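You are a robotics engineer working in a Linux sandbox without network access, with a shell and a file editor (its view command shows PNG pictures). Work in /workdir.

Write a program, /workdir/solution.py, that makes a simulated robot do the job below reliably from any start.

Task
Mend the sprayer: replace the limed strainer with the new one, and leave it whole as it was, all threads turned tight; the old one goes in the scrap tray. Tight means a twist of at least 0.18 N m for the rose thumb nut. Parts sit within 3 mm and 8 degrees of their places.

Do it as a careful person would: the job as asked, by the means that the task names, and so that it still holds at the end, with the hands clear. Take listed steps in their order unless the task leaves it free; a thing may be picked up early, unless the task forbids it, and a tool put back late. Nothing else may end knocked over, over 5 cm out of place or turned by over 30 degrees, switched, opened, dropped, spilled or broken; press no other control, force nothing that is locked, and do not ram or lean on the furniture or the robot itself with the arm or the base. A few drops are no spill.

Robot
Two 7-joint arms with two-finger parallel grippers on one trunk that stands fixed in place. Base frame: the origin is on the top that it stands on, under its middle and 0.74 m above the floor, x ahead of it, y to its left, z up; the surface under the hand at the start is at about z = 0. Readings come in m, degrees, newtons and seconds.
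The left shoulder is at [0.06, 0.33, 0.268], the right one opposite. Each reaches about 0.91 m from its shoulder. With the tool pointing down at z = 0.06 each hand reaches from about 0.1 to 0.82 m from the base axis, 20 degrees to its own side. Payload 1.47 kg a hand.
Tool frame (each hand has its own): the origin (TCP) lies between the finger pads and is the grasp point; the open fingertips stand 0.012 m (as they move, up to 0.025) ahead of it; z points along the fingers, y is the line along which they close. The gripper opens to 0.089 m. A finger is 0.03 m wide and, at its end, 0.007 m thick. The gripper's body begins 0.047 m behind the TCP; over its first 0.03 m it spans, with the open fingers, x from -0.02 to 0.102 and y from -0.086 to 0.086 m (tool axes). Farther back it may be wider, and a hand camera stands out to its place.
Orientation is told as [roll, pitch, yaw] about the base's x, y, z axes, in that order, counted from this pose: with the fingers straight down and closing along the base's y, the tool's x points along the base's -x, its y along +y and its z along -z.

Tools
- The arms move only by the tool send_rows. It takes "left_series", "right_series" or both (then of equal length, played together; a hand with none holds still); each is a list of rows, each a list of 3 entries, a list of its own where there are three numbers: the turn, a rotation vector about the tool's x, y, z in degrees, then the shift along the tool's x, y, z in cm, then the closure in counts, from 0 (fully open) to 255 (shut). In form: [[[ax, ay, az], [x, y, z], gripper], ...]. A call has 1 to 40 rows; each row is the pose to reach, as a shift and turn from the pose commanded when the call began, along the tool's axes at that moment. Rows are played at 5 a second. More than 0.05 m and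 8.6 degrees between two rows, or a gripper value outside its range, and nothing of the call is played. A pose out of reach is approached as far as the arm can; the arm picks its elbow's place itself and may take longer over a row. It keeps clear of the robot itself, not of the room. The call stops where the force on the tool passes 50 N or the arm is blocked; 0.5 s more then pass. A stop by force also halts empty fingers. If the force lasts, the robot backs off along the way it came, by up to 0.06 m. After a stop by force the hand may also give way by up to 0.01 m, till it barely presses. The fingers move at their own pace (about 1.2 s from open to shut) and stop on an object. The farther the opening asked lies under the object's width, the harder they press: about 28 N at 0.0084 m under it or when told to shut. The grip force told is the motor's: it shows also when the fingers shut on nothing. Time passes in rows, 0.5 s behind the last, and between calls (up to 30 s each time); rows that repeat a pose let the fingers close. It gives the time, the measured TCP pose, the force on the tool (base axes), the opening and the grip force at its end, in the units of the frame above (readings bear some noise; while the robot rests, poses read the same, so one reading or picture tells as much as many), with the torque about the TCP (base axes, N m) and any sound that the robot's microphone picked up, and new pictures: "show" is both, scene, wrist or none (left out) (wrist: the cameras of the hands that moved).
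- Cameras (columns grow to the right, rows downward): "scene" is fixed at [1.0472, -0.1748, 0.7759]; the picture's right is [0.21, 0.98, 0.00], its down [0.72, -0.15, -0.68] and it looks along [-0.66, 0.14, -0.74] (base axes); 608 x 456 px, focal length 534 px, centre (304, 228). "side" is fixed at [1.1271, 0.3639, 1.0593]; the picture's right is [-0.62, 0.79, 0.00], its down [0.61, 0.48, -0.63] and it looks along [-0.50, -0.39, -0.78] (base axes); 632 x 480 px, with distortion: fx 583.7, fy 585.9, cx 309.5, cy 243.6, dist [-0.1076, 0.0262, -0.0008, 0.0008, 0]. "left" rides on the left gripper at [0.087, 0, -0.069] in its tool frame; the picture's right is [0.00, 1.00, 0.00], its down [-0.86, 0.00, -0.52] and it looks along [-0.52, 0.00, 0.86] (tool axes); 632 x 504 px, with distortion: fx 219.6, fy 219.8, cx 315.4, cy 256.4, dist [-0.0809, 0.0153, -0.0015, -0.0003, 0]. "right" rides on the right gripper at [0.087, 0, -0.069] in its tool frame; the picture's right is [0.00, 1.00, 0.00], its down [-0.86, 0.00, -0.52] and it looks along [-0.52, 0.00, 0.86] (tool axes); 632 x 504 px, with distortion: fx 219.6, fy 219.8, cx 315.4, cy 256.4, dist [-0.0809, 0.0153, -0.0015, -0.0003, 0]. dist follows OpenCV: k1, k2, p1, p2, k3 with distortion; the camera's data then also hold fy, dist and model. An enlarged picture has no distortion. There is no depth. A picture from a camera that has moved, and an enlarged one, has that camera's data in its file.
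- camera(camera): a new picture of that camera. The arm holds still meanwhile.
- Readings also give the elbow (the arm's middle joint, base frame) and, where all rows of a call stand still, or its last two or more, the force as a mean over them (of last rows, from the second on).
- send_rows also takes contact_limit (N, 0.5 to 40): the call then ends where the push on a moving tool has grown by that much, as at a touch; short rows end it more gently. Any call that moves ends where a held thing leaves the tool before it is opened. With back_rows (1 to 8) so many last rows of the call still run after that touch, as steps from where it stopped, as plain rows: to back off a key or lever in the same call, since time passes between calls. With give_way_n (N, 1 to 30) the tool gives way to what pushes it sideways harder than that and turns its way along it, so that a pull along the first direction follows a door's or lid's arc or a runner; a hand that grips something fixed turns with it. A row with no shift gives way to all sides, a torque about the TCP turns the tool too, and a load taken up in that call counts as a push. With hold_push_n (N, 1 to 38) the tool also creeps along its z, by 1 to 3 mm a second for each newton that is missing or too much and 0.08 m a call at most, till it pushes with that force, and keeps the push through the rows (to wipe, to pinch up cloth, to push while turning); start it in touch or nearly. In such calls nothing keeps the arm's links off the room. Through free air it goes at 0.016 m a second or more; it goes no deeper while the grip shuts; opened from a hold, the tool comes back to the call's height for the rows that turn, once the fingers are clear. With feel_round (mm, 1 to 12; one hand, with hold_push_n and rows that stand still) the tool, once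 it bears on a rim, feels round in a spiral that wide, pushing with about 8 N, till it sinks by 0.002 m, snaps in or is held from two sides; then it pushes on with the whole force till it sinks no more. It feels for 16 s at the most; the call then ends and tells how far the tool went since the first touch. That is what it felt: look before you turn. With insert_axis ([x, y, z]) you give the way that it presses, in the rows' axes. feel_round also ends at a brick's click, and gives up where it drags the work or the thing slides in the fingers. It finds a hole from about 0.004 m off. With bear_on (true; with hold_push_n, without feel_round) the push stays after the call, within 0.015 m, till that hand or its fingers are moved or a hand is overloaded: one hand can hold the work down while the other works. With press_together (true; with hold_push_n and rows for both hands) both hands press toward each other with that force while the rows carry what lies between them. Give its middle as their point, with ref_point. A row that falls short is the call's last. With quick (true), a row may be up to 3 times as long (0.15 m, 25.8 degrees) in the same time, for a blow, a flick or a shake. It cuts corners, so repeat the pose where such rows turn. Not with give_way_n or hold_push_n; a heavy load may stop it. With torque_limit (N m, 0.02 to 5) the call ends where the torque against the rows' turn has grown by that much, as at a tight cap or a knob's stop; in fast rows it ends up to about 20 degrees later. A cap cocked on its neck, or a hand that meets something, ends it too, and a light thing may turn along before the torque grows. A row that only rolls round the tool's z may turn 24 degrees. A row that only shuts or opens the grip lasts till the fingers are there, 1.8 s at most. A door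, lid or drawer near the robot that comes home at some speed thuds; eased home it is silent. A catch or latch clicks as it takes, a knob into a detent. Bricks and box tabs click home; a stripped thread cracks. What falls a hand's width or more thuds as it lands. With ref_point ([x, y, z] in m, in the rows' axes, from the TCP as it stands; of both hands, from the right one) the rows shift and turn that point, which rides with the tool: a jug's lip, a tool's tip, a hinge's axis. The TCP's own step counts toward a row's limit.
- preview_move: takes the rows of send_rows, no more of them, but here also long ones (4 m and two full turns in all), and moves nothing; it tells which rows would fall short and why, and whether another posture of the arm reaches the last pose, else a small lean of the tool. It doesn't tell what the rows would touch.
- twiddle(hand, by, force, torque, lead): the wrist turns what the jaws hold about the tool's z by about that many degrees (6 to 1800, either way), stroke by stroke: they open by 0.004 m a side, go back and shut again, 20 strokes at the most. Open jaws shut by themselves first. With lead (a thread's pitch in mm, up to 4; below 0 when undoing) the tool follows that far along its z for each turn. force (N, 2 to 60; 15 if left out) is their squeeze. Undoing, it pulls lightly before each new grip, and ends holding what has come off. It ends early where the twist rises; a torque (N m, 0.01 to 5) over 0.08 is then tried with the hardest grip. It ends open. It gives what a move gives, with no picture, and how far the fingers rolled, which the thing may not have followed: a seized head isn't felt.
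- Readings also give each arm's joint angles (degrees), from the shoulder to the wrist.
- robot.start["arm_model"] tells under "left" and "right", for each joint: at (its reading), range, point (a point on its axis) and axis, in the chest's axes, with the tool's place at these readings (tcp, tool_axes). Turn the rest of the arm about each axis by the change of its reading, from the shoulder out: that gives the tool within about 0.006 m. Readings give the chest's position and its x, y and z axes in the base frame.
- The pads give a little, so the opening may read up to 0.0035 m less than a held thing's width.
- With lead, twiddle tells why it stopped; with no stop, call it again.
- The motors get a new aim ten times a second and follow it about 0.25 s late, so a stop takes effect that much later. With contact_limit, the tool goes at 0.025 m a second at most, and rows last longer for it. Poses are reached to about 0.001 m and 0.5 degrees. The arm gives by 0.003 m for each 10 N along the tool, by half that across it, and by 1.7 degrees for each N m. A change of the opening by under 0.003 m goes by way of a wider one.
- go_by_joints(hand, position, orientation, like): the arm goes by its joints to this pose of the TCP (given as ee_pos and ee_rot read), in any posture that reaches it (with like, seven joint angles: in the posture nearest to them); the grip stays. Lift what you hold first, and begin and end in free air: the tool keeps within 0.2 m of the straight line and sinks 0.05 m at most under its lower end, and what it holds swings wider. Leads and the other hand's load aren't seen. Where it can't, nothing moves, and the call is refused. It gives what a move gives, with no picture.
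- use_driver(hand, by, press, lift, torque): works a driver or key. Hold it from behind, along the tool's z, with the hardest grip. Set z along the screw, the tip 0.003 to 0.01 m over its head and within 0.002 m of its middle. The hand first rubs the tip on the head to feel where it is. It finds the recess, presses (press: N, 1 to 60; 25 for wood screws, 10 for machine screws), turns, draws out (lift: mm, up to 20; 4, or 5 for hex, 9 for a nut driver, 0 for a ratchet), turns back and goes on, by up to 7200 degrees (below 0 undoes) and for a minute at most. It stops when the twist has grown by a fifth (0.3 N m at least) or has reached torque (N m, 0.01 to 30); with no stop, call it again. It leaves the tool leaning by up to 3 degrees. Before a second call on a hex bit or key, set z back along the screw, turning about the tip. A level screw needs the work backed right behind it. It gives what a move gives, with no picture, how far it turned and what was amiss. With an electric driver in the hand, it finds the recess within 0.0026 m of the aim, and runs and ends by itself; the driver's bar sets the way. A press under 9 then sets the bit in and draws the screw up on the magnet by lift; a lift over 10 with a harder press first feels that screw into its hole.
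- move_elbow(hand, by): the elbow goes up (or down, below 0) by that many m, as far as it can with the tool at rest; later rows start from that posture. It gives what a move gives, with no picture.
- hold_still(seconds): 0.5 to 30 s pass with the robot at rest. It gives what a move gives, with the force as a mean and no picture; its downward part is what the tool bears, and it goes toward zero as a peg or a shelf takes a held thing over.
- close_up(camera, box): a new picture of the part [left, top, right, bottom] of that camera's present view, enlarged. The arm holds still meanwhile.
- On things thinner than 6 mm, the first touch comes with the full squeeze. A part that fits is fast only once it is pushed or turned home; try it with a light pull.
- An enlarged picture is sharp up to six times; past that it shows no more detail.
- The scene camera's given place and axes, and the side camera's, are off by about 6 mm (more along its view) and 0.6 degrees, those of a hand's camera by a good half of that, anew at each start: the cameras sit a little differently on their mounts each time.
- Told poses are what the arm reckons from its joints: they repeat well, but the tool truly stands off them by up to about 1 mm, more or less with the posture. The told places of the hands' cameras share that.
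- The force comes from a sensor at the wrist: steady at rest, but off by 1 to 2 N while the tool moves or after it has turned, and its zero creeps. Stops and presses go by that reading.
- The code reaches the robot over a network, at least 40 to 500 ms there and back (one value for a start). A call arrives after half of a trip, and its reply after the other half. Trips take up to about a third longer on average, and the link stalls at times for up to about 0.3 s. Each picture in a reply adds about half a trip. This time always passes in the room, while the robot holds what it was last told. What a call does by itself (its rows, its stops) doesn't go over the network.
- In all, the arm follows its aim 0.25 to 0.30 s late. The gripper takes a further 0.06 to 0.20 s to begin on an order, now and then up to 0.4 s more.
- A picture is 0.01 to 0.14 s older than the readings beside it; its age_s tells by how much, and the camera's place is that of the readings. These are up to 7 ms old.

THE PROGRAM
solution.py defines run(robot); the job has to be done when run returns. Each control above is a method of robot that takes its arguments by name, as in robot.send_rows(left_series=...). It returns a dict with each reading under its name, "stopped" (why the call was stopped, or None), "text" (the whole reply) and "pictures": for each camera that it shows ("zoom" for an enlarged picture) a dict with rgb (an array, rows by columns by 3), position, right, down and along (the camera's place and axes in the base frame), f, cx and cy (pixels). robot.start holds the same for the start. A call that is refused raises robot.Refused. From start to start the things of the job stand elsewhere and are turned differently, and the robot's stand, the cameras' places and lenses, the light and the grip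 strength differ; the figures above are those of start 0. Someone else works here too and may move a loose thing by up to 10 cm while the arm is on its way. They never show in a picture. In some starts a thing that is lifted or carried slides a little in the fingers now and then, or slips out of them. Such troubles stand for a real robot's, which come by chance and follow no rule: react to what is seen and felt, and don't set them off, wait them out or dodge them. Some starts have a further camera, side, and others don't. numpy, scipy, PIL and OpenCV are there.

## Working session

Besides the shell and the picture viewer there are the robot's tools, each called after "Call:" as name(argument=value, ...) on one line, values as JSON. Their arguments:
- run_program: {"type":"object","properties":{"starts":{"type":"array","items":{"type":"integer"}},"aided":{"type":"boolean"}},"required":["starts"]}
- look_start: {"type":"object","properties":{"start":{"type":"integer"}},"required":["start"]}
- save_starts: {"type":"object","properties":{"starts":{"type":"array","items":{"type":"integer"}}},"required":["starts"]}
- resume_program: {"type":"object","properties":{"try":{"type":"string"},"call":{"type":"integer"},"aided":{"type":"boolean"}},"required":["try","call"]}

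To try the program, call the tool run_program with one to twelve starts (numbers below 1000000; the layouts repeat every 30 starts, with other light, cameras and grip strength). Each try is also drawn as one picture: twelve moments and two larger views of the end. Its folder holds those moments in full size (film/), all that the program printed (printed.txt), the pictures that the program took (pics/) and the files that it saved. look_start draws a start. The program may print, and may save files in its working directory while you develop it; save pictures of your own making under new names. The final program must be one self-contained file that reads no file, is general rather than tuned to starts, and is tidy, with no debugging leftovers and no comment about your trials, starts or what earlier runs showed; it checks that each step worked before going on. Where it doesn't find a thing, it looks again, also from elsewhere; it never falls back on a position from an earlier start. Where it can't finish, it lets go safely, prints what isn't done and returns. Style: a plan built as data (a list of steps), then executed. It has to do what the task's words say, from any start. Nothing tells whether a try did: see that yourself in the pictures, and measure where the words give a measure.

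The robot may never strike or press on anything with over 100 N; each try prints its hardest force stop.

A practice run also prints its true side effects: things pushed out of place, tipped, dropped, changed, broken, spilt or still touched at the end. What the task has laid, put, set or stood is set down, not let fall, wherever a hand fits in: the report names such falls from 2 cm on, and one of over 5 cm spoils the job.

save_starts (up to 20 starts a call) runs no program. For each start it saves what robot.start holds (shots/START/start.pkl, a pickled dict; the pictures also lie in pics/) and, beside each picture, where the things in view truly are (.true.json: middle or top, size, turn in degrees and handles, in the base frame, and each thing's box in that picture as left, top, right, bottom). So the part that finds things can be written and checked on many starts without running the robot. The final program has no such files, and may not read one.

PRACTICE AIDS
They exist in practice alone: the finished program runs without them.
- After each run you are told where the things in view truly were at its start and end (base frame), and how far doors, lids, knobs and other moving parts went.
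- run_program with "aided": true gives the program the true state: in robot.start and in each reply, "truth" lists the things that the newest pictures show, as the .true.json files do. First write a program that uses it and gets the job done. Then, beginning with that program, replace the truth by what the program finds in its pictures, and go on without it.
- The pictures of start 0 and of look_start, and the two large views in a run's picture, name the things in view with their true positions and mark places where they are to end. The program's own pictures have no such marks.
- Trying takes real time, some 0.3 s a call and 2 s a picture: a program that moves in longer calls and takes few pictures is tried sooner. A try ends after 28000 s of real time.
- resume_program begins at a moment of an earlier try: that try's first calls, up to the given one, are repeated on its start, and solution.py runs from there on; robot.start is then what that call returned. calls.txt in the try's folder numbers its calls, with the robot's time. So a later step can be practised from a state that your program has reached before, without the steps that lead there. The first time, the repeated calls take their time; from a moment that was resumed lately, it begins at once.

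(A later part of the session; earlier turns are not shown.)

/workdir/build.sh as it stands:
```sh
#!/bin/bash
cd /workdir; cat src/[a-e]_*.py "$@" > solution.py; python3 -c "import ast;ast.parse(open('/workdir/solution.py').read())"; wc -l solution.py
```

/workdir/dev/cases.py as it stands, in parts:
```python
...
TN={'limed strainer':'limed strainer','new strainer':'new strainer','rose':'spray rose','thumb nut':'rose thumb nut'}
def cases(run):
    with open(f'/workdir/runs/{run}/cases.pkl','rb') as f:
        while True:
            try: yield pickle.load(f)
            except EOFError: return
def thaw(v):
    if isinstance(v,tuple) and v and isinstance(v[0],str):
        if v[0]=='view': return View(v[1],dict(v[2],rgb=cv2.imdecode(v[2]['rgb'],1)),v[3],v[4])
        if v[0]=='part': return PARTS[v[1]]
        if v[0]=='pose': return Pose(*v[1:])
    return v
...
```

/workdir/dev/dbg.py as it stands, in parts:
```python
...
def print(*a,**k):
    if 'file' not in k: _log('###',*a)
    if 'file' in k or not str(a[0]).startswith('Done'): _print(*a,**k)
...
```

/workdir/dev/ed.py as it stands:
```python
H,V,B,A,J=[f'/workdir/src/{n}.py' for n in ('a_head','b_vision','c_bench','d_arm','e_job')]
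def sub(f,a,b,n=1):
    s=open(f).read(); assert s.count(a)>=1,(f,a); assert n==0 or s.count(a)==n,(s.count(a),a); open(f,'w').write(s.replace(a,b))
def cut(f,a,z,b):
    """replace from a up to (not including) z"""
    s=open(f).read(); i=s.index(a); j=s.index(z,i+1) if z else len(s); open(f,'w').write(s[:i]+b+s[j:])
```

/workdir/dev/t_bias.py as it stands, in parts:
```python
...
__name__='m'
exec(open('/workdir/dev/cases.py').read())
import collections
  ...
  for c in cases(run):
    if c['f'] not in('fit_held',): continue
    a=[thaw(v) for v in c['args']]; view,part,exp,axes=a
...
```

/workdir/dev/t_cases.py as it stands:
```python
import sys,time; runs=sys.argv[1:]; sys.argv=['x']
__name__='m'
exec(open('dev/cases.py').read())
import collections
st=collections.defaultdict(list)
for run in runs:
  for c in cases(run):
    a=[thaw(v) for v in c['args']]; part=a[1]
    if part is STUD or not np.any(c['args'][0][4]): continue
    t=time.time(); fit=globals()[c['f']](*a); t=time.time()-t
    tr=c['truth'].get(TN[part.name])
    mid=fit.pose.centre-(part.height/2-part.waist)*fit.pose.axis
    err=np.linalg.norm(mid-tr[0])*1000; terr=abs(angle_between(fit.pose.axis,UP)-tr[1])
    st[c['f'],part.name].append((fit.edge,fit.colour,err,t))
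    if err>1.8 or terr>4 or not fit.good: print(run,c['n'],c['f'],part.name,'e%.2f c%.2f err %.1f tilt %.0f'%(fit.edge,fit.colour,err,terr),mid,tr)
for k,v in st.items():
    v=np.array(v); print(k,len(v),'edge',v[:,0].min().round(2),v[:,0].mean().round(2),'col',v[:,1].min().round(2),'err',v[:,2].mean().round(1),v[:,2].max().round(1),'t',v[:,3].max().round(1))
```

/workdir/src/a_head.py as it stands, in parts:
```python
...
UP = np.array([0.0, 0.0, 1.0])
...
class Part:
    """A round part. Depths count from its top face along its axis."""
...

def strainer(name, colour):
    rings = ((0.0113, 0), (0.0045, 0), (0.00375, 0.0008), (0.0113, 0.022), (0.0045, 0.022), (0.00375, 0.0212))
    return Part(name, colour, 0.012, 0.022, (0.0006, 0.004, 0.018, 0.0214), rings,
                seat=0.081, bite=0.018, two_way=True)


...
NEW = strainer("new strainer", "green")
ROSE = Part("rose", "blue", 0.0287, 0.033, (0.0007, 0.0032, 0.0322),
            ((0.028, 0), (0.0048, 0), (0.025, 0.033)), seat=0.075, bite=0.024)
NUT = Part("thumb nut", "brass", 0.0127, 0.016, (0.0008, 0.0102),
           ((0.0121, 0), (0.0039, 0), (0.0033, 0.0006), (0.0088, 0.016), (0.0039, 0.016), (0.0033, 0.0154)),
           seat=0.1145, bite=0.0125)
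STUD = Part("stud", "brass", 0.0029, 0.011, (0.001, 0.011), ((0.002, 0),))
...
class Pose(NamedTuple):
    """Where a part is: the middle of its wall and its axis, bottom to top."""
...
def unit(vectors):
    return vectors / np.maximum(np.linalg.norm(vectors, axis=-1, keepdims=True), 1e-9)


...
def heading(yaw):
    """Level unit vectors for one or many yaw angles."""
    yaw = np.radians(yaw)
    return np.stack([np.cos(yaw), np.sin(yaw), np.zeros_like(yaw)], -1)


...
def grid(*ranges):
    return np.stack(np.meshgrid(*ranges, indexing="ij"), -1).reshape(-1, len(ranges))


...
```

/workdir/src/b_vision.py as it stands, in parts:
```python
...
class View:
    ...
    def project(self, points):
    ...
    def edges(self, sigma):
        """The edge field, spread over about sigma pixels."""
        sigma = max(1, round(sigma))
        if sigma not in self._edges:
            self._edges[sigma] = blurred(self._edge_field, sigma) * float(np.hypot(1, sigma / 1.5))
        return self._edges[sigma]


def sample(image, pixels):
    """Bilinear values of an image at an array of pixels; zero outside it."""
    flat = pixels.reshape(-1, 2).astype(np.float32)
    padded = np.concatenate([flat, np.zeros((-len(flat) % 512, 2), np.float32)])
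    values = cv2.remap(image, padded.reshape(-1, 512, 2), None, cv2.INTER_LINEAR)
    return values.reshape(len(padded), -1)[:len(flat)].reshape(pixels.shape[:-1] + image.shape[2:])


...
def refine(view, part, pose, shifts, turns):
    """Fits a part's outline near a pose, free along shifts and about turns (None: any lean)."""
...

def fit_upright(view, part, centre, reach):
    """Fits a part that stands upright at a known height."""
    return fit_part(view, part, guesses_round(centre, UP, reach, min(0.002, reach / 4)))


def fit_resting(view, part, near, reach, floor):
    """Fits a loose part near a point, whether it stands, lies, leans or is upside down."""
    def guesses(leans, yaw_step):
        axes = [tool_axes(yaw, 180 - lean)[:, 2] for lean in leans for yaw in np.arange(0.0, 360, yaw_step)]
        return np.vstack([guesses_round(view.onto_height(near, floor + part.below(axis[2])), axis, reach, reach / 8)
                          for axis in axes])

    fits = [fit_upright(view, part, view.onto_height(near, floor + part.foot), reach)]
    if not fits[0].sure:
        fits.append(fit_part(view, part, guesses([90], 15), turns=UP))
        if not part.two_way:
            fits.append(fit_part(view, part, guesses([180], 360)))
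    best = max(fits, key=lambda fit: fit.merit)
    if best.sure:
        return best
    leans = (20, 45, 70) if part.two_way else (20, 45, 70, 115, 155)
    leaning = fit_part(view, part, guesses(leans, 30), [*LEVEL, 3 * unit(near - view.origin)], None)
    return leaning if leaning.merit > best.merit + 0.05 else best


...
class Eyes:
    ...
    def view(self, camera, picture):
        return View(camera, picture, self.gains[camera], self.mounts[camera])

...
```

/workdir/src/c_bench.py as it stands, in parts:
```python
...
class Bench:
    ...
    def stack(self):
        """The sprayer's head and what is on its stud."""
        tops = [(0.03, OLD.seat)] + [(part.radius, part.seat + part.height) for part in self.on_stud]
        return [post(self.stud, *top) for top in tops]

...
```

```bash
cd /workdir && cat > dev/t_geom.py <<'E'
# optimise each outline circle (radius, depth) at the true pose, lateral offset refitted
import sys,time; runs=sys.argv[1:]; sys.argv=['x']
__name__='m'
exec(open('/workdir/dev/cases.py').read())
import collections
acc=collections.defaultdict(list)
dr=np.arange(-8,9)*0.0001
for run in runs:
  for c in cases(run):
    if c['f'] not in('fit_held','fit_resting','fit_upright') : continue
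    if c['args'][0][1] not in('left','right') or not np.any(c['args'][0][4]): continue
    a=[thaw(v) for v in c['args']]; view,part=a[:2]
    if part is STUD: continue
    tr=c['truth'].get(TN[part.name])
    if tr[1]>1: continue
    tc=np.array(tr[0])+(part.height/2-part.waist)*UP
    sight=unit(tc-view.origin); y=unit(np.cross(sight,UP))
    fit=refine(view,part,Pose(tc,UP),[np.cross(sight,y),y],())
    if fit.edge<0.2: continue
    ctr=fit.pose.centre
    near=unit((view.origin-ctr)*[1,1,0]); F=np.stack([near,np.cross(UP,near),UP])
    E=view.edges(1)
    for r,d in [(part.radius,b) for b in part.bands]+[x for x in part.rings if x[1]<part.waist]:
        ang=np.arange(0,360,5.) if d<0.001 else np.arange(-70,71,5.)
        G=grid(dr,dr)
        P=(r+G[:,0,None,None])*heading(ang)+(part.waist-d-G[:,1,None,None])*UP
        px=view.project(ctr+P@F); u,v=np.moveaxis(unit(view.project(ctr+(P+1e-4*heading(ang+90))@F)-px),-1,0)
        f=sample(E,px); s=np.tanh(f[...,0]*(v*v-u*u)-f[...,1]*2*u*v).mean(1)
        acc[part.name,r,d].append(s)
G=grid(dr,dr)
for k,v in acc.items():
    m=np.mean(v,0); print(k,len(v),'now',m[len(G)//2].round(2),'best',m.max().round(2),(G[m.argmax()]*1000).round(1))
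E
python3 dev/t_geom.py 013_start5 013_start10 013_start11 013_start12 013_start18 012_start7 012_start8 012_start9 012_start19 012_start14 010_start2 010_start15
```

```text
('thumb nut', 0.0127, 0.0008) 112 now 0.43 best 0.51 [-0.7 -0.8]
('thumb nut', 0.0127, 0.0102) 112 now 0.46 best 0.5 [-0.4  0.7]
('thumb nut', 0.0121, 0) 112 now 0.5 best 0.51 [-0.1  0. ]
('thumb nut', 0.0039, 0) 112 now 0.44 best 0.51 [-0.6  0.7]
('thumb nut', 0.0033, 0.0006) 112 now 0.49 best 0.51 [0.  0.1]
('rose', 0.0287, 0.0007) 124 now 0.4 best 0.45 [-0.2  0.2]
('rose', 0.0287, 0.0032) 124 now 0.61 best 0.64 [-0.2  0.3]
('rose', 0.0287, 0.0322) 124 now 0.56 best 0.6 [ 0.  -0.5]
('rose', 0.028, 0) 124 now 0.38 best 0.45 [-0.2  0.2]
('rose', 0.0048, 0) 124 now 0.41 best 0.41 [0.  0.1]
('limed strainer', 0.012, 0.0006) 60 now 0.36 best 0.44 [-0.1  0.2]
('limed strainer', 0.012, 0.004) 60 now 0.31 best 0.35 [-0.1  0.3]
('limed strainer', 0.012, 0.018) 60 now 0.28 best 0.39 [ 0.  -0.5]
('limed strainer', 0.012, 0.0214) 60 now 0.41 best 0.49 [-0.1 -0.2]
('limed strainer', 0.0113, 0) 60 now 0.37 best 0.44 [0.6 0.8]
('limed strainer', 0.0045, 0) 60 now 0.33 best 0.45 [-0.8  0.8]
('limed strainer', 0.00375, 0.0008) 60 now 0.42 best 0.47 [-0.1  0.1]
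('new strainer', 0.012, 0.0006) 68 now 0.31 best 0.46 [-0.2  0.3]
('new strainer', 0.012, 0.004) 68 now 0.36 best 0.37 [-0.1  0.2]
('new strainer', 0.012, 0.018) 68 now 0.32 best 0.45 [ 0.  -0.5]
('new strainer', 0.012, 0.0214) 68 now 0.44 best 0.55 [-0.1 -0.2]
('new strainer', 0.0113, 0) 68 now 0.37 best 0.44 [0.5 0.8]
('new strainer', 0.0045, 0) 68 now 0.38 best 0.39 [-0.1  0. ]
('new strainer', 0.00375, 0.0008) 68 now 0.36 best 0.4 [-0.1  0.1]
```

```bash
cd /workdir && python3 - <<'E'
exec(open('dev/ed.py').read())
cut(H,'def strainer(','\n\nOLD = ','''def strainer(name, colour):
    rings = ((0.0111, 0), (0.0044, 0), (0.0036, 0.0008), (0.0111, 0.022), (0.0044, 0.022), (0.0036, 0.0212))
    return Part(name, colour, 0.01185, 0.022, (0.0008, 0.0043, 0.0177, 0.0212), rings,
                seat=0.081, bite=0.018, two_way=True)
''')
sub(H,'''0.0287, 0.033, (0.0007, 0.0032, 0.0322),
            ((0.028, 0),''','''0.0285, 0.033, (0.0008, 0.0035, 0.032),
            ((0.0277, 0),''')
sub(H,'''0.0127, 0.016, (0.0008, 0.0102),
           ((0.0121, 0),''','''0.0125, 0.016, (0.0008, 0.0104),
           ((0.0119, 0),''')
E
(python3 dev/t_geom.py 013_start5 013_start10 013_start11 013_start12 013_start18 012_start7 012_start8 012_start9 012_start19 012_start14 010_start2 010_start15 > /tmp/g.txt &
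python3 dev/t_bias.py 013_start6 013_start5 013_start10 013_start11 013_start12 013_start18 012_start7 012_start8 012_start9 012_start19 012_start14 010_start2 010_start15 010_start17 010_start13; wait); cat /tmp/g.txt
```

```text
013_start6 | thumb [-1.2 -0.3 -0.4  0.3] | rose [-0.   0.   0.2 -9.6]
013_start5 | thumb [ 0.  -0.8 -0.1 -0.4] | rose [-0.3 -1.1  0.  -0.7] | limed [-0.3 -0.3 -0.6  1.5] | new s [ 0.5 -1.  -0.5  0.1]
013_start10 | thumb [ 1.5 -0.1  0.8  0.5] | rose [ 0.6 -0.3  0.5  1.2] | limed [ 0.6 -0.2  0.4 -0.1] | new s [ 1.5 -0.5  0.2  1.6]
013_start11 | thumb [ 0.3 -0.3 -0.2 -0.1] | rose [ 0.  -0.3 -0.3  0.1] | limed [ 0.3  0.3 -0.9  0.2] | new s [ 1.1 -0.1 -0.5  1.5]
013_start12 | thumb [ 0.5 -0.1 -0.1  0.1] | rose [ 0.6 -0.2 -0.1  0.2] | limed [ 0.3  0.1 -0.5 -0.1] | new s [ 0.6 -0.1 -0.1  1.1]
013_start18 | thumb [-0.3  0.   0.6  0. ] | rose [-0.  -0.4 -0.1  0. ] | limed [-0.3 -0.4  0.4 -0.6] | new s [ 0.9 -0.2  0.2  1.2]
012_start7 | thumb [ 0.3 -0.4 -0.1 -0.1] | rose [ 0.3 -0.4  0.   0.4] | limed [ 0.  -0.5  0.2  1.9] | new s [ 0.9 -0.5  0.3  1.5]
012_start8 | thumb [ 0.6 -0.3 -0.1  1.8] | rose [ 0.6 -0.1 -0.   0.4] | limed [ 0.9  0.3 -0.1 -0. ] | new s [ 0.9 -0.  -0.1  1.3]
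012_start9 | thumb [-0.3 -0.4 -0.   0.8] | rose [ 0.3 -0.6  0.2  0.2] | limed [ 0.3  0.  -0.1  0.2] | new s [ 1.3 -0.   0.1  1.7]
012_start19 | thumb [ 0.6 -0.2  0.   0.8] | rose [ 0.4 -0.  -0.3  0.4] | limed [ 0.3  0.1 -0.2  0.4] | new s [0.8 0.  0.2 1.2]
012_start14 | thumb [-0.3 -0.1  0.1  0.2] | rose [-0.  -0.1  0.2  0. ] | limed [ 0.6 -0.   0.6  0.1] | new s [ 0.6 -0.6  0.1  1.1]
010_start2 | thumb [ 0.6 -0.3  0.8 -0.2] | rose [ 0.3 -0.3  1.  -0. ] | limed [ 0.3 -0.4  0.4 -0.4] | new s [0.6 0.  0.5 1. ]
010_start15 | thumb [ 0.9 -0.  -0.  -0.3] | rose [ 0.3 -0.1  0.1  0.3] | limed [ 0.3 -0.4  0.2 -0.3] | new s [0.3 0.2 0.2 0.3]
010_start17 | thumb [ 0.9 -0.2 -0.3  0.2] | rose [-0.3 -0.2 -0.1 -0.2] | limed [ 0.7 -0.  -0.1  1.1] | new s [ 0.7 -0.   0.   0.2]
010_start13 | thumb [ 0.6  0.2 -0.1  0.5] | rose [ 0.6 -0.2 -0.3  0.5] | limed [ 0.6 -0.3 -0.2 -0.3] | new s [ 0.9 -0.  -0.4  0.3]
('thumb nut', 0.0125, 0.0008) 112 now 0.44 best 0.51 [-0.5 -0.8]
('thumb nut', 0.0125, 0.0104) 112 now 0.49 best 0.5 [-0.2  0.4]
('thumb nut', 0.0119, 0) 112 now 0.47 best 0.51 [0.1 0. ]
('thumb nut', 0.0039, 0) 112 now 0.44 best 0.51 [-0.6  0.7]
('thumb nut', 0.0033, 0.0006) 112 now 0.5 best 0.51 [0.  0.1]
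('rose', 0.0285, 0.0008) 124 now 0.46 best 0.46 [0. 0.]
('rose', 0.0285, 0.0035) 124 now 0.62 best 0.64 [-0.1  0. ]
('rose', 0.0285, 0.032) 124 now 0.6 best 0.61 [ 0.1 -0.2]
('rose', 0.0277, 0) 124 now 0.45 best 0.46 [0.8 0.8]
('rose', 0.0048, 0) 124 now 0.42 best 0.42 [0. 0.]
('limed strainer', 0.01185, 0.0008) 60 now 0.44 best 0.44 [0. 0.]
('limed strainer', 0.01185, 0.0043) 60 now 0.35 best 0.35 [0. 0.]
('limed strainer', 0.01185, 0.0177) 60 now 0.38 best 0.39 [ 0.1 -0.2]
('limed strainer', 0.01185, 0.0212) 60 now 0.5 best 0.5 [0. 0.]
('limed strainer', 0.0111, 0) 60 now 0.4 best 0.43 [0.8 0.7]
('limed strainer', 0.0044, 0) 60 now 0.35 best 0.48 [-0.8  0.8]
('limed strainer', 0.0036, 0.0008) 60 now 0.48 best 0.48 [0. 0.]
('new strainer', 0.01185, 0.0008) 73 now 0.43 best 0.44 [-0.1  0. ]
('new strainer', 0.01185, 0.0043) 73 now 0.38 best 0.38 [ 0.  -0.1]
('new strainer', 0.01185, 0.0177) 73 now 0.47 best 0.47 [ 0.  -0.1]
('new strainer', 0.01185, 0.0212) 73 now 0.59 best 0.59 [ 0.  -0.1]
('new strainer', 0.0111, 0) 73 now 0.39 best 0.44 [0.7 0.8]
('new strainer', 0.0044, 0) 73 now 0.38 best 0.38 [-0.8  0.8]
('new strainer', 0.0036, 0.0008) 73 now 0.38 best 0.39 [0.  0.1]
```

```bash
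cd /workdir && (python3 dev/t_cases.py 013_start6 013_start5 013_start10 013_start11 013_start12 013_start18 012_start6 012_start7 012_start8 012_start9 012_start19 012_start14 010_start2 010_start15 010_start17 010_start13 > /tmp/tc2.txt & python3 dev/t_false.py 013_start6 013_start5  013_start10 013_start12 > /tmp/tf2.txt; wait); cat /tmp/tc2.txt /tmp/tf2.txt; W=200 ./lg 013_start12 72 100
```

```text
013_start5 80 fit_held thumb nut e0.47 c0.88 err 2.0 tilt 0 [0.4792 0.1913 0.0531] ([0.479, 0.192, 0.055], 0, 11.0)
013_start5 84 fit_held thumb nut e0.46 c0.91 err 1.9 tilt 0 [0.4792 0.1913 0.0062] ([0.479, 0.192, 0.008], 0, 11.0)
013_start5 133 fit_held limed strainer e0.35 c0.98 err 2.2 tilt 0 [0.2917 0.1819 0.0596] ([0.293, 0.183, 0.061], 0, 63.0)
013_start5 184 fit_upright rose e0.33 c0.95 err 1.9 tilt 0 [0.5999 0.0508 0.0914] ([0.6, 0.049, 0.092], 0, 90.0)
013_start5 193 fit_resting thumb nut e0.08 c0.03 err 33.5 tilt 90 [0.4767 0.2166 0.0125] ([0.49, 0.247, 0.008], 0, 11.0)
013_start5 216 fit_upright thumb nut e0.42 c0.86 err 2.0 tilt 0 [0.5998 0.0519 0.1226] ([0.6, 0.05, 0.122], 0, -6.0)
013_start10 81 fit_held thumb nut e0.45 c0.85 err 2.9 tilt 0 [0.6203 0.0904 0.053 ] ([0.619, 0.092, 0.055], 0, 8.0)
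013_start10 85 fit_held thumb nut e0.44 c0.87 err 3.1 tilt 0 [0.6207 0.0904 0.0059] ([0.619, 0.092, 0.008], 0, 8.0)
013_start10 110 fit_held rose e0.44 c0.96 err 2.1 tilt 0 [0.4996 0.2102 0.0151] ([0.499, 0.21, 0.017], 0, 108.0)
013_start10 160 fit_held new strainer e0.43 c0.88 err 3.6 tilt 0 [0.5007 0.0501 0.152 ] ([0.5, 0.052, 0.155], 0, 32.0)
013_start11 81 fit_held thumb nut e0.42 c0.83 err 2.2 tilt 1 [0.5992 0.1898 0.0521] ([0.599, 0.191, 0.054], 1, 14.0)
013_start11 158 fit_held new strainer e0.45 c0.82 err 2.3 tilt 0 [0.5997 0.0505 0.1513] ([0.6, 0.052, 0.153], 0, 178.0)
013_start11 162 fit_upright new strainer e0.12 c0.40 err 25.7 tilt 0 [0.6006 0.0452 0.092 ] ([0.599, 0.051, 0.117], 0, 178.0)
013_start12 173 fit_held new strainer e0.46 c0.53 err 2.4 tilt 0 [ 0.4996 -0.0505  0.1522] ([0.499, -0.049, 0.154], 0, 164.0)
013_start12 177 fit_upright new strainer e0.16 c0.02 err 41.9 tilt 0 [ 0.4875 -0.0392  0.092 ] ([0.5, -0.048, 0.131], 0, 164.0)
013_start18 158 fit_held new strainer e0.36 c0.78 err 2.7 tilt 0 [ 0.3998 -0.0496  0.152 ] ([0.398, -0.049, 0.154], 0, -23.0)
013_start18 162 fit_upright new strainer e0.12 c0.02 err 40.9 tilt 0 [ 0.3865 -0.0574  0.092 ] ([0.399, -0.049, 0.13], 0, -23.0)
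012_start7 107 fit_held rose e0.42 c0.92 err 1.8 tilt 0 [0.4799 0.2095 0.0615] ([0.479, 0.21, 0.063], 0, 101.0)
012_start7 111 fit_held rose e0.44 c0.93 err 1.8 tilt 0 [0.4801 0.2099 0.0152] ([0.48, 0.21, 0.017], 0, 101.0)
012_start7 134 fit_held limed strainer e0.35 c0.96 err 1.9 tilt 0 [0.2752 0.1399 0.0604] ([0.275, 0.141, 0.062], 0, 76.0)
012_start7 138 fit_held limed strainer e0.38 c0.81 err 2.3 tilt 0 [0.2756 0.1399 0.013 ] ([0.275, 0.141, 0.015], 0, 76.0)
012_start7 157 fit_held new strainer e0.44 c0.84 err 2.6 tilt 1 [0.5994 0.0497 0.1518] ([0.6, 0.051, 0.154], 1, 121.0)
012_start8 79 fit_held thumb nut e0.46 c0.89 err 1.8 tilt 0 [0.1568 0.0329 0.0527] ([0.156, 0.034, 0.054], 0, 76.0)
012_start8 83 fit_held thumb nut e0.46 c0.90 err 1.9 tilt 0 [0.1569 0.0334 0.0064] ([0.156, 0.034, 0.008], 0, 76.0)
012_start8 108 fit_held rose e0.42 c0.95 err 2.0 tilt 0 [0.117  0.133  0.0155] ([0.116, 0.134, 0.017], 0, -107.0)
012_start8 151 fit_held new strainer e0.38 c0.78 err 2.4 tilt 0 [ 0.1766 -0.1066  0.1514] ([0.176, -0.105, 0.153], 0, 57.0)
012_start8 155 fit_upright new strainer e0.13 c0.09 err 39.4 tilt 0 [ 0.1854 -0.1002  0.092 ] ([0.176, -0.105, 0.13], 0, 57.0)
012_start8 201 fit_held thumb nut e0.40 c0.81 err 3.6 tilt 1 [ 0.1761 -0.1062  0.1482] ([0.176, -0.104, 0.151], 1, 63.0)
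012_start8 205 fit_upright thumb nut e0.23 c0.88 err 9.6 tilt 1 [ 0.1777 -0.1099  0.1226] ([0.176, -0.103, 0.129], 1, 63.0)
012_start9 71 fit_held thumb nut e0.44 c0.80 err 2.0 tilt 0 [ 0.2482 -0.1497  0.1508] ([0.25, -0.15, 0.15], 0, 91.0)
012_start9 157 fit_held new strainer e0.44 c0.79 err 2.4 tilt 0 [ 0.2498 -0.1502  0.1513] ([0.251, -0.149, 0.153], 0, -136.0)
012_start9 161 fit_upright new strainer e0.12 c0.12 err 40.3 tilt 0 [ 0.2566 -0.1573  0.092 ] ([0.251, -0.149, 0.131], 0, -136.0)
012_start19 83 fit_held thumb nut e0.44 c0.85 err 2.6 tilt 1 [ 0.3365 -0.0867  0.053 ] ([0.337, -0.085, 0.055], 1, 153.0)
012_start19 87 fit_held thumb nut e0.45 c0.85 err 2.2 tilt 1 [ 0.3371 -0.0864  0.0063] ([0.337, -0.085, 0.008], 1, 153.0)
012_start19 184 fit_held new strainer e0.41 c0.76 err 2.4 tilt 1 [ 0.1762 -0.1063  0.1523] ([0.176, -0.108, 0.154], 1, 151.0)
012_start19 188 fit_upright new strainer e0.16 c0.02 err 41.0 tilt 1 [ 0.1827 -0.1194  0.092 ] ([0.177, -0.108, 0.131], 1, 151.0)
012_start14 144 fit_resting new strainer e0.05 c0.03 err 66.6 tilt 90 [ 0.1183 -0.1035  0.0118] ([0.167, -0.058, 0.011], 0, -57.0)
012_start14 163 fit_held new strainer e0.38 c0.80 err 2.3 tilt 0 [ 0.2498 -0.15    0.1519] ([0.25, -0.149, 0.154], 0, -82.0)
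012_start14 167 fit_upright new strainer e0.02 c0.13 err 39.2 tilt 0 [ 0.255  -0.1485  0.092 ] ([0.251, -0.149, 0.131], 0, -82.0)
010_start2 144 fit_held new strainer e0.41 c0.75 err 2.3 tilt 0 [ 0.4003 -0.0499  0.1522] ([0.399, -0.049, 0.154], 0, 26.0)
010_start2 148 fit_upright new strainer e0.10 c0.44 err 41.3 tilt 0 [ 0.4081 -0.0625  0.092 ] ([0.399, -0.049, 0.13], 0, 26.0)
010_start15 73 fit_held thumb nut e0.44 c0.83 err 2.5 tilt 1 [0.5998 0.19   0.0527] ([0.599, 0.192, 0.054], 1, 15.0)
010_start15 77 fit_held thumb nut e0.42 c0.86 err 2.6 tilt 0 [0.6003 0.1894 0.0064] ([0.599, 0.191, 0.008], 0, 15.0)
010_start15 197 fit_upright rose e0.21 c0.87 err 4.8 tilt 0 [0.5986 0.052  0.0914] ([0.601, 0.05, 0.095], 0, 90.0)
010_start17 125 fit_resting limed strainer e0.26 c0.52 err 156.9 tilt 60 [0.2188 0.0607 0.0192] ([0.279, -0.084, 0.011], 0, 101.0)
010_start17 127 fit_resting limed strainer e0.22 c0.48 err 187.6 tilt 69 [0.1249 0.0228 0.0155] ([0.279, -0.084, 0.011], 0, 101.0)
010_start17 148 fit_held limed strainer e0.34 c0.90 err 2.3 tilt 0 [ 0.0966 -0.1484  0.0604] ([0.098, -0.15, 0.061], 0, -162.0)
010_start17 152 fit_held limed strainer e0.26 c0.48 err 2.4 tilt 0 [ 0.0967 -0.1481  0.0144] ([0.098, -0.15, 0.015], 0, -162.0)
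010_start13 73 fit_held thumb nut e0.46 c0.85 err 2.3 tilt 1 [0.2502 0.0209 0.0531] ([0.251, 0.022, 0.055], 1, 93.0)
010_start13 77 fit_held thumb nut e0.46 c0.84 err 2.6 tilt 1 [0.2504 0.0203 0.0061] ([0.251, 0.022, 0.008], 1, 93.0)
010_start13 159 fit_held limed strainer e0.36 c0.98 err 2.9 tilt 0 [ 0.2003 -0.3916  0.0618] ([0.199, -0.393, 0.064], 15, -14.0)
010_start13 163 fit_held limed strainer e0.39 c0.73 err 2.7 tilt 0 [ 0.1999 -0.3915  0.0155] ([0.199, -0.392, 0.018], 15, -14.0)
('fit_part', 'thumb nut') 72 edge 0.44 0.48 col 0.51 err 0.5 1.3 t 0.2
('fit_held', 'thumb nut') 77 edge 0.36 0.45 col 0.48 err 1.1 3.6 t 0.6
('fit_resting', 'thumb nut') 33 edge 0.08 0.48 col 0.03 err 1.5 33.5 t 1.9
('fit_upright', 'rose') 45 edge 0.21 0.39 col 0.52 err 0.9 4.8 t 0.2
('fit_held', 'rose') 87 edge 0.34 0.43 col 0.81 err 0.8 2.1 t 0.5
('fit_resting', 'rose') 31 edge 0.38 0.45 col 0.54 err 0.8 1.4 t 2.2
('fit_upright', 'limed strainer') 15 edge 0.36 0.4 col 0.84 err 0.4 1.1 t 0.2
('fit_held', 'limed strainer') 46 edge 0.26 0.38 col 0.47 err 1.0 2.9 t 0.9
('fit_resting', 'limed strainer') 19 edge 0.22 0.45 col 0.46 err 18.8 187.6 t 3.5
('fit_resting', 'new strainer') 20 edge 0.05 0.49 col 0.03 err 4.0 66.6 t 2.1
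('fit_held', 'new strainer') 37 edge 0.36 0.44 col 0.42 err 1.1 3.6 t 0.6
('fit_upright', 'new strainer') 36 edge 0.02 0.34 col 0.02 err 9.1 41.9 t 0.2
('fit_upright', 'thumb nut') 29 edge 0.23 0.45 col 0.59 err 1.3 9.6 t 0.2
('limed strainer', 'thumb nut') 28 max any (0.37, 0.14, '12', 211) max coloured (0.32, 0.22, '12', 85)
('new strainer', 'thumb nut') 28 max any (0.37, 0.02, '12', 211) max coloured None
('rose', 'thumb nut') 28 max any (0.21, 0.03, 't5', 247) max coloured (0.17, 0.25, '12', 85)
('limed strainer', 'rose') 22 max any (0.34, 0.03, '12', 135) max coloured (0.26, 0.26, 't5', 98)
('new strainer', 'rose') 22 max any (0.34, 0.03, '12', 135) max coloured None
('thumb nut', 'rose') 22 max any (0.31, 0.03, '12', 199) max coloured (0.21, 0.35, '10', 186)
('new strainer', 'limed strainer') 8 max any (0.48, 0.02, '10', 141) max coloured None
('rose', 'limed strainer') 8 max any (0.18, 0.04, 't5', 141) max coloured (0.13, 0.5, '10', 141)
('thumb nut', 'limed strainer') 8 max any (0.38, 0.05, 't5', 141) max coloured (0.2, 0.23, '12', 145)
('limed strainer', 'new strainer') 8 max any (0.54, 0.02, '10', 150) max coloured None
('rose', 'new strainer') 8 max any (0.16, 0.03, '12', 163) max coloured (0.13, 0.5, '10', 168)
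('thumb nut', 'new strainer') 8 max any (0.39, 0.02, '12', 163) max coloured (0.29, 0.27, 't5', 161)
[72 170.2] r hold [.4994 -.0499 .1711] [.1 -.2 -12.6] F [-.1 .2 -.3] Mz .0 w .0249 22.2
[73 170.2] TRUTH {limed strainer: ([.5 -.05 .092] 0 -90.0)}
[73 170.2] fit_held right thumb nut -> Fit([ .5012 -.0505 .1508] [-.01 0. 1. ] e=.45 c=.85) .3s
[73 170.2] inspect_load -> True ([-.0019 -.0002 .0203] [ .0044 -0. -1. ]) .3s
[76 170.2] spot_tray -> True (.7313 -.1697 .0) .8s
[78 177.6] r 6 [.4988 -.1895 .0757] [.1 .4 -27.1] F [-.2 -.2 .3] Mz .0 w .0161 .1 heard: thud
[78 177.6] TRUTH {rose thumb nut: ([.501 -.188 .008] 0 167.0)}
[78 177.6] ### Setback while trying to undo the thumb nut and lay it aside: the thumb nut left the fingers.
[79 179.2] r 1 [.4986 -.1892 .0757] [.1 .4 -27.1] F [-.2 -.2 .0] Mz .0 w .0429 .1
[79 179.2] TRUTH {rose thumb nut: ([.498 -.186 .008] 0 167.0)}
[80 181.2] r 4 [.4981 -.1884 .146] [.1 .3 -27.1] F [-.2 -.2 .4] Mz .0 w .0429 .0
[81 183.0] r hold [.4982 -.1884 .1459] [.1 .3 -27.1] F [-.3 -.2 .3] Mz .0 w .0429 .2
[85 183.0] fit_resting right thumb nut -> Fit([ .4975 -.1861 .0105] [0. 0. 1.] e=.52 c=.76) .1s
[87 188.6] r 2 [.4975 -.186 .0782] [-.2 .1 -26.6] F [-1.0 -.2 -.4] Mz .01 w .0429 .0
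[87 188.6] hover_for thumb nut -> (153.211 0) .0s
[88 190.2] r hold [.4974 -.1862 .0782] [-.2 .1 -26.6] F [-.4 .0 .0] Mz .01 w .0429 .1
[89 190.2] fit_resting right thumb nut -> Fit([ .498 -.1861 .0105] [0. 0. 1.] e=.49 c=.86) .1s
[90 192.4] r 1 [.4988 -.1859 .078] [-.2 .1 -26.6] F [-.3 -.2 .5] Mz .01 w .0429 .0
[91 196.0] r 12 contact=4 [.4985 -.1862 .0287] [-.2 .1 -26.6] F [.3 -.5 -.1] Mz -.01 w .0429 .0
[92 197.8] r 1 [.4983 -.1863 .0286] [-.2 .1 -27.1] F [.1 -.4 -.3] Mz .0 w .0249 22.4
[92 197.8] TRUTH {rose thumb nut: ([.498 -.186 .008] 0 168.0)}
[93 200.3] r 6 contact=10 [.4981 -.1859 .059] [-.2 .1 -27.1] F [-.2 .2 -.4] Mz .0 w .0249 22.4
[93 200.3] TRUTH {rose thumb nut: ([.497 -.186 .038] 0 168.0)}
[94 201.9] r hold [.4981 -.186 .0588] [-.2 .1 -27.1] F [-.4 .0 -.4] Mz .0 w .0249 23.0
[95 201.9] fit_held right thumb nut -> Fit([ .4975 -.1859 .0407] [0. 0. 1.] e=.41 c=.82) .3s
[95 201.9] inspect_load -> True ([ .0005 -.0001 .0181] [ .0017 0. -1. ]) .3s
[98 201.9] spot_tray -> True (.731 -.17 .0) .7s
[100 208.3] r 1 [.4798 -.2103 .0735] [.0 .1 -29.2] F [.1 .3 -.3] Mz .01 w .0249 22.4
[100 208.3] TRUTH {rose thumb nut: ([.479 -.21 .053] 0 165.0)}
```

```bash
cd /workdir && ./build.sh dev/dbg.py
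```

```text
1874 solution.py
```

Call:
run_program(starts=[6,36,30,31,32,33,34,35], aided=true)

```text
start 6: the program ran to its end; ended at 423 s after 265 calls; force stops 0; side effects: none; picture: runs/014_start6/film.png
truly, at the start (base frame, m): new strainer middle [0.214, -0.248, 0.011], turned 89.0 degrees; spray rose middle [0.1, -0.15, 0.092], turned 0.0 degrees; rose thumb nut middle [0.1, -0.15, 0.116], turned 0.0 degrees; gun scrap top [0.189, 0.155, 0.004], turned 118.0 degrees
truly, at the end (base frame, m): new strainer middle [0.1, -0.15, 0.092], turned 137.0 degrees; spray rose middle [0.101, -0.15, 0.092], turned -2.0 degrees; rose thumb nut middle [0.1, -0.15, 0.116], turned -114.0 degrees; limed strainer middle [0.18, 0.157, 0.015], turned -2.0 degrees; gun scrap top [0.189, 0.155, 0.004], turned 118.0 degrees; leaflet middle [-0.217, -0.072, 0.133], turned 74.0 degrees; scrap tray middle [0.189, 0.155, 0.014], turned 118.0 degrees
The thumb nut is down on the rose, turned to 0.28 N m.
cpu 16

start 36: the program ran to its end; ended at 36 s after 67 calls; force stops 0; side effects: none; picture: runs/014_start36/film.png
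truly, at the start (base frame, m): new strainer middle [0.214, -0.248, 0.011], turned 89.0 degrees; spray rose middle [0.1, -0.15, 0.092], turned 0.0 degrees; rose thumb nut middle [0.1, -0.15, 0.116], turned 0.0 degrees; gun scrap top [0.189, 0.155, 0.004], turned 118.0 degrees
truly, at the end (base frame, m): new strainer middle [0.214, -0.248, 0.011], turned 89.0 degrees; spray rose middle [0.1, -0.15, 0.092], turned 0.0 degrees; rose thumb nut middle [0.1, -0.15, 0.116], turned 0.0 degrees; gun scrap top [0.189, 0.155, 0.004], turned 118.0 degrees; leaflet middle [-0.217, -0.072, 0.133], turned 74.0 degrees; scrap tray middle [0.189, 0.155, 0.014], turned 118.0 degrees
Setback while trying to measure the sprayer: the thumb nut is not seen clearly from above.
Setback while trying to measure the sprayer: the thumb nut is not seen clearly from above.
Setback while trying to measure the sprayer: the thumb nut is not seen clearly from above.
Setback while trying to measure the sprayer: the thumb nut is not seen clearly from above.
Setback while trying to measure the sprayer: the thumb nut is not seen clearly from above.
Not done: measure the sprayer; undo the thumb nut and lay it aside; lift the rose off and lay it aside; put the limed strainer in the scrap tray; put the new strainer on the stud; put the rose back; put the thumb nut back; run the thumb nut down its thread; turn the thumb nut tight.
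cpu 6

start 30: the program ran to its end; ended at 421 s after 263 calls; force stops 0; side effects: none; picture: runs/014_start30/film.png
truly, at the start (base frame, m): new strainer middle [0.265, 0.057, 0.011], turned 170.0 degrees; spray rose middle [0.4, -0.05, 0.092], turned -90.0 degrees; rose thumb nut middle [0.4, -0.05, 0.116], turned -90.0 degrees; gun scrap top [0.675, -0.04, 0.004], turned -4.0 degrees; leaflet middle [0.544, 0.205, 0.133], turned 13.0 degrees
truly, at the end (base frame, m): new strainer middle [0.399, -0.05, 0.092], turned 148.0 degrees; spray rose middle [0.399, -0.05, 0.092], turned -90.0 degrees; rose thumb nut middle [0.4, -0.05, 0.116], turned 159.0 degrees; limed strainer middle [0.675, -0.037, 0.015], turned -149.0 degrees; gun scrap top [0.675, -0.04, 0.004], turned -4.0 degrees; leaflet middle [0.544, 0.205, 0.133], turned 13.0 degrees; scrap tray middle [0.675, -0.04, 0.014], turned -4.0 degrees
The thumb nut is down on the rose, turned to 0.26 N m.
cpu 17

start 31: the program ran to its end; ended at 579 s after 349 calls; force stops 0; side effects: none; picture: runs/014_start31/film.png
truly, at the start (base frame, m): new strainer middle [0.843, -0.002, 0.011], turned -98.0 degrees; spray rose middle [0.6, 0.05, 0.092], turned 90.0 degrees; rose thumb nut middle [0.6, 0.05, 0.116], turned 90.0 degrees; gun scrap top [0.243, 0.124, 0.004], turned 163.0 degrees; leaflet middle [0.462, -0.145, 0.133], turned 176.0 degrees; scrap tray middle [0.243, 0.124, 0.014], turned 163.0 degrees
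truly, at the end (base frame, m): new strainer middle [0.601, 0.049, 0.092], turned -88.0 degrees; spray rose middle [0.6, 0.05, 0.092], turned 90.0 degrees; rose thumb nut middle [0.6, 0.05, 0.116], turned -17.0 degrees; limed strainer middle [0.245, 0.128, 0.015], turned 92.0 degrees; gun scrap top [0.243, 0.124, 0.004], turned 163.0 degrees; leaflet middle [0.462, -0.145, 0.133], turned 176.0 degrees; scrap tray middle [0.243, 0.124, 0.014], turned 163.0 degrees
Setback while trying to lift the rose off and lay it aside: the rose left the fingers.
!! 115 heard: thud
Setback while trying to lift the rose off and lay it aside: the rose left the fingers.
!! 244 heard: thud
Setback while trying to put the rose back: the rose left the fingers.
The thumb nut is down on the rose, turned to 0.28 N m.
cpu 24

start 32: the program ran to its end; ended at 412 s after 271 calls; force stops 0; side effects: none; picture: runs/014_start32/film.png
truly, at the start (base frame, m): new strainer middle [0.276, -0.047, 0.011], turned 39.0 degrees; spray rose middle [0.4, -0.05, 0.092], turned -90.0 degrees; rose thumb nut middle [0.4, -0.05, 0.116], turned -90.0 degrees; gun scrap top [0.709, -0.055, 0.004], turned -15.0 degrees; leaflet middle [0.354, 0.133, 0.133], turned 5.0 degrees
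truly, at the end (base frame, m): new strainer middle [0.4, -0.049, 0.092], turned 26.0 degrees; spray rose middle [0.4, -0.049, 0.092], turned -73.0 degrees; rose thumb nut middle [0.4, -0.05, 0.116], turned 159.0 degrees; limed strainer middle [0.711, -0.053, 0.015], turned 174.0 degrees; gun scrap top [0.709, -0.055, 0.004], turned -15.0 degrees; leaflet middle [0.354, 0.133, 0.133], turned 5.0 degrees; scrap tray middle [0.709, -0.055, 0.014], turned -15.0 degrees
The thumb nut is down on the rose, turned to 0.28 N m.
cpu 18

start 33: the program ran to its end; ended at 191 s after 98 calls; force stops 0; side effects: none; picture: runs/014_start33/film.png
truly, at the start (base frame, m): new strainer middle [0.725, 0.104, 0.011], turned 160.0 degrees; spray rose middle [0.6, 0.05, 0.092], turned 90.0 degrees; rose thumb nut middle [0.6, 0.05, 0.116], turned 90.0 degrees; gun scrap top [0.303, 0.173, 0.004], turned 156.0 degrees; leaflet middle [0.61, -0.139, 0.133], turned 175.0 degrees; scrap tray middle [0.303, 0.173, 0.014], turned 156.0 degrees
truly, at the end (base frame, m): new strainer middle [0.725, 0.104, 0.011], turned 160.0 degrees; spray rose middle [0.6, 0.05, 0.092], turned 90.0 degrees; rose thumb nut middle [0.837, -0.014, 0.013], turned -64.0 degrees; limed strainer middle [0.6, 0.05, 0.092], turned 90.0 degrees; gun scrap top [0.303, 0.173, 0.004], turned 156.0 degrees; scrap tray middle [0.303, 0.173, 0.014], turned 156.0 degrees; leaflet middle [0.61, -0.139, 0.133], turned 175.0 degrees
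!! 78 heard: thud
Setback while trying to undo the thumb nut and lay it aside: the thumb nut left the fingers.
Setback while trying to undo the thumb nut and lay it aside: the hand cannot get at the thumb nut.
Setback while trying to undo the thumb nut and lay it aside: the hand cannot get at the thumb nut.
Setback while trying to undo the thumb nut and lay it aside: the hand cannot get at the thumb nut.
Setback while trying to undo the thumb nut and lay it aside: the hand cannot get at the thumb nut.
Not done: undo the thumb nut and lay it aside; lift the rose off and lay it aside; put the limed strainer in the scrap tray; put the new strainer on the stud; put the rose back; put the thumb nut back; run the thumb nut down its thread; turn the thumb nut tight.
cpu 26

start 34: the program ran to its end; ended at 429 s after 277 calls; force stops 0; side effects: none; picture: runs/014_start34/film.png
truly, at the start (base frame, m): new strainer middle [0.246, 0.141, 0.011], turned -67.0 degrees; spray rose middle [0.2, 0.05, 0.092], turned -180.0 degrees; rose thumb nut middle [0.2, 0.05, 0.116], turned -180.0 degrees; gun scrap top [0.254, -0.271, 0.004], turned -76.0 degrees; leaflet middle [0.496, 0.051, 0.133], turned -100.0 degrees; scrap tray middle [0.254, -0.271, 0.014], turned -76.0 degrees
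truly, at the end (base frame, m): new strainer middle [0.201, 0.05, 0.092], turned -85.0 degrees; spray rose middle [0.201, 0.05, 0.092], turned 160.0 degrees; rose thumb nut middle [0.2, 0.05, 0.116], turned 70.0 degrees; limed strainer middle [0.262, -0.271, 0.015], turned 179.0 degrees; gun scrap top [0.254, -0.271, 0.004], turned -76.0 degrees; leaflet middle [0.496, 0.051, 0.133], turned -100.0 degrees
Setback while trying to lift the rose off and lay it aside: the rose left the fingers.
The thumb nut is down on the rose, turned to 0.28 N m.
cpu 17

start 35: the program ran to its end; ended at 395 s after 257 calls; force stops 0; side effects: none; picture: runs/014_start35/film.png
truly, at the start (base frame, m): new strainer middle [0.582, 0.218, 0.011], turned 144.0 degrees; spray rose middle [0.6, 0.05, 0.092], turned 90.0 degrees; rose thumb nut middle [0.6, 0.05, 0.116], turned 90.0 degrees; gun scrap top [0.291, 0.178, 0.004], turned 167.0 degrees; leaflet middle [0.59, -0.191, 0.133], turned 160.0 degrees; scrap tray middle [0.291, 0.178, 0.014], turned 167.0 degrees
truly, at the end (base frame, m): new strainer middle [0.6, 0.051, 0.092], turned 128.0 degrees; spray rose middle [0.601, 0.05, 0.092], turned 89.0 degrees; rose thumb nut middle [0.6, 0.05, 0.116], turned -18.0 degrees; limed strainer middle [0.298, 0.181, 0.015], turned 65.0 degrees; gun scrap top [0.292, 0.178, 0.004], turned 167.0 degrees; leaflet middle [0.59, -0.191, 0.133], turned 160.0 degrees; scrap tray middle [0.292, 0.178, 0.014], turned 167.0 degrees
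The thumb nut is down on the rose, turned to 0.28 N m.
cpu 16
```

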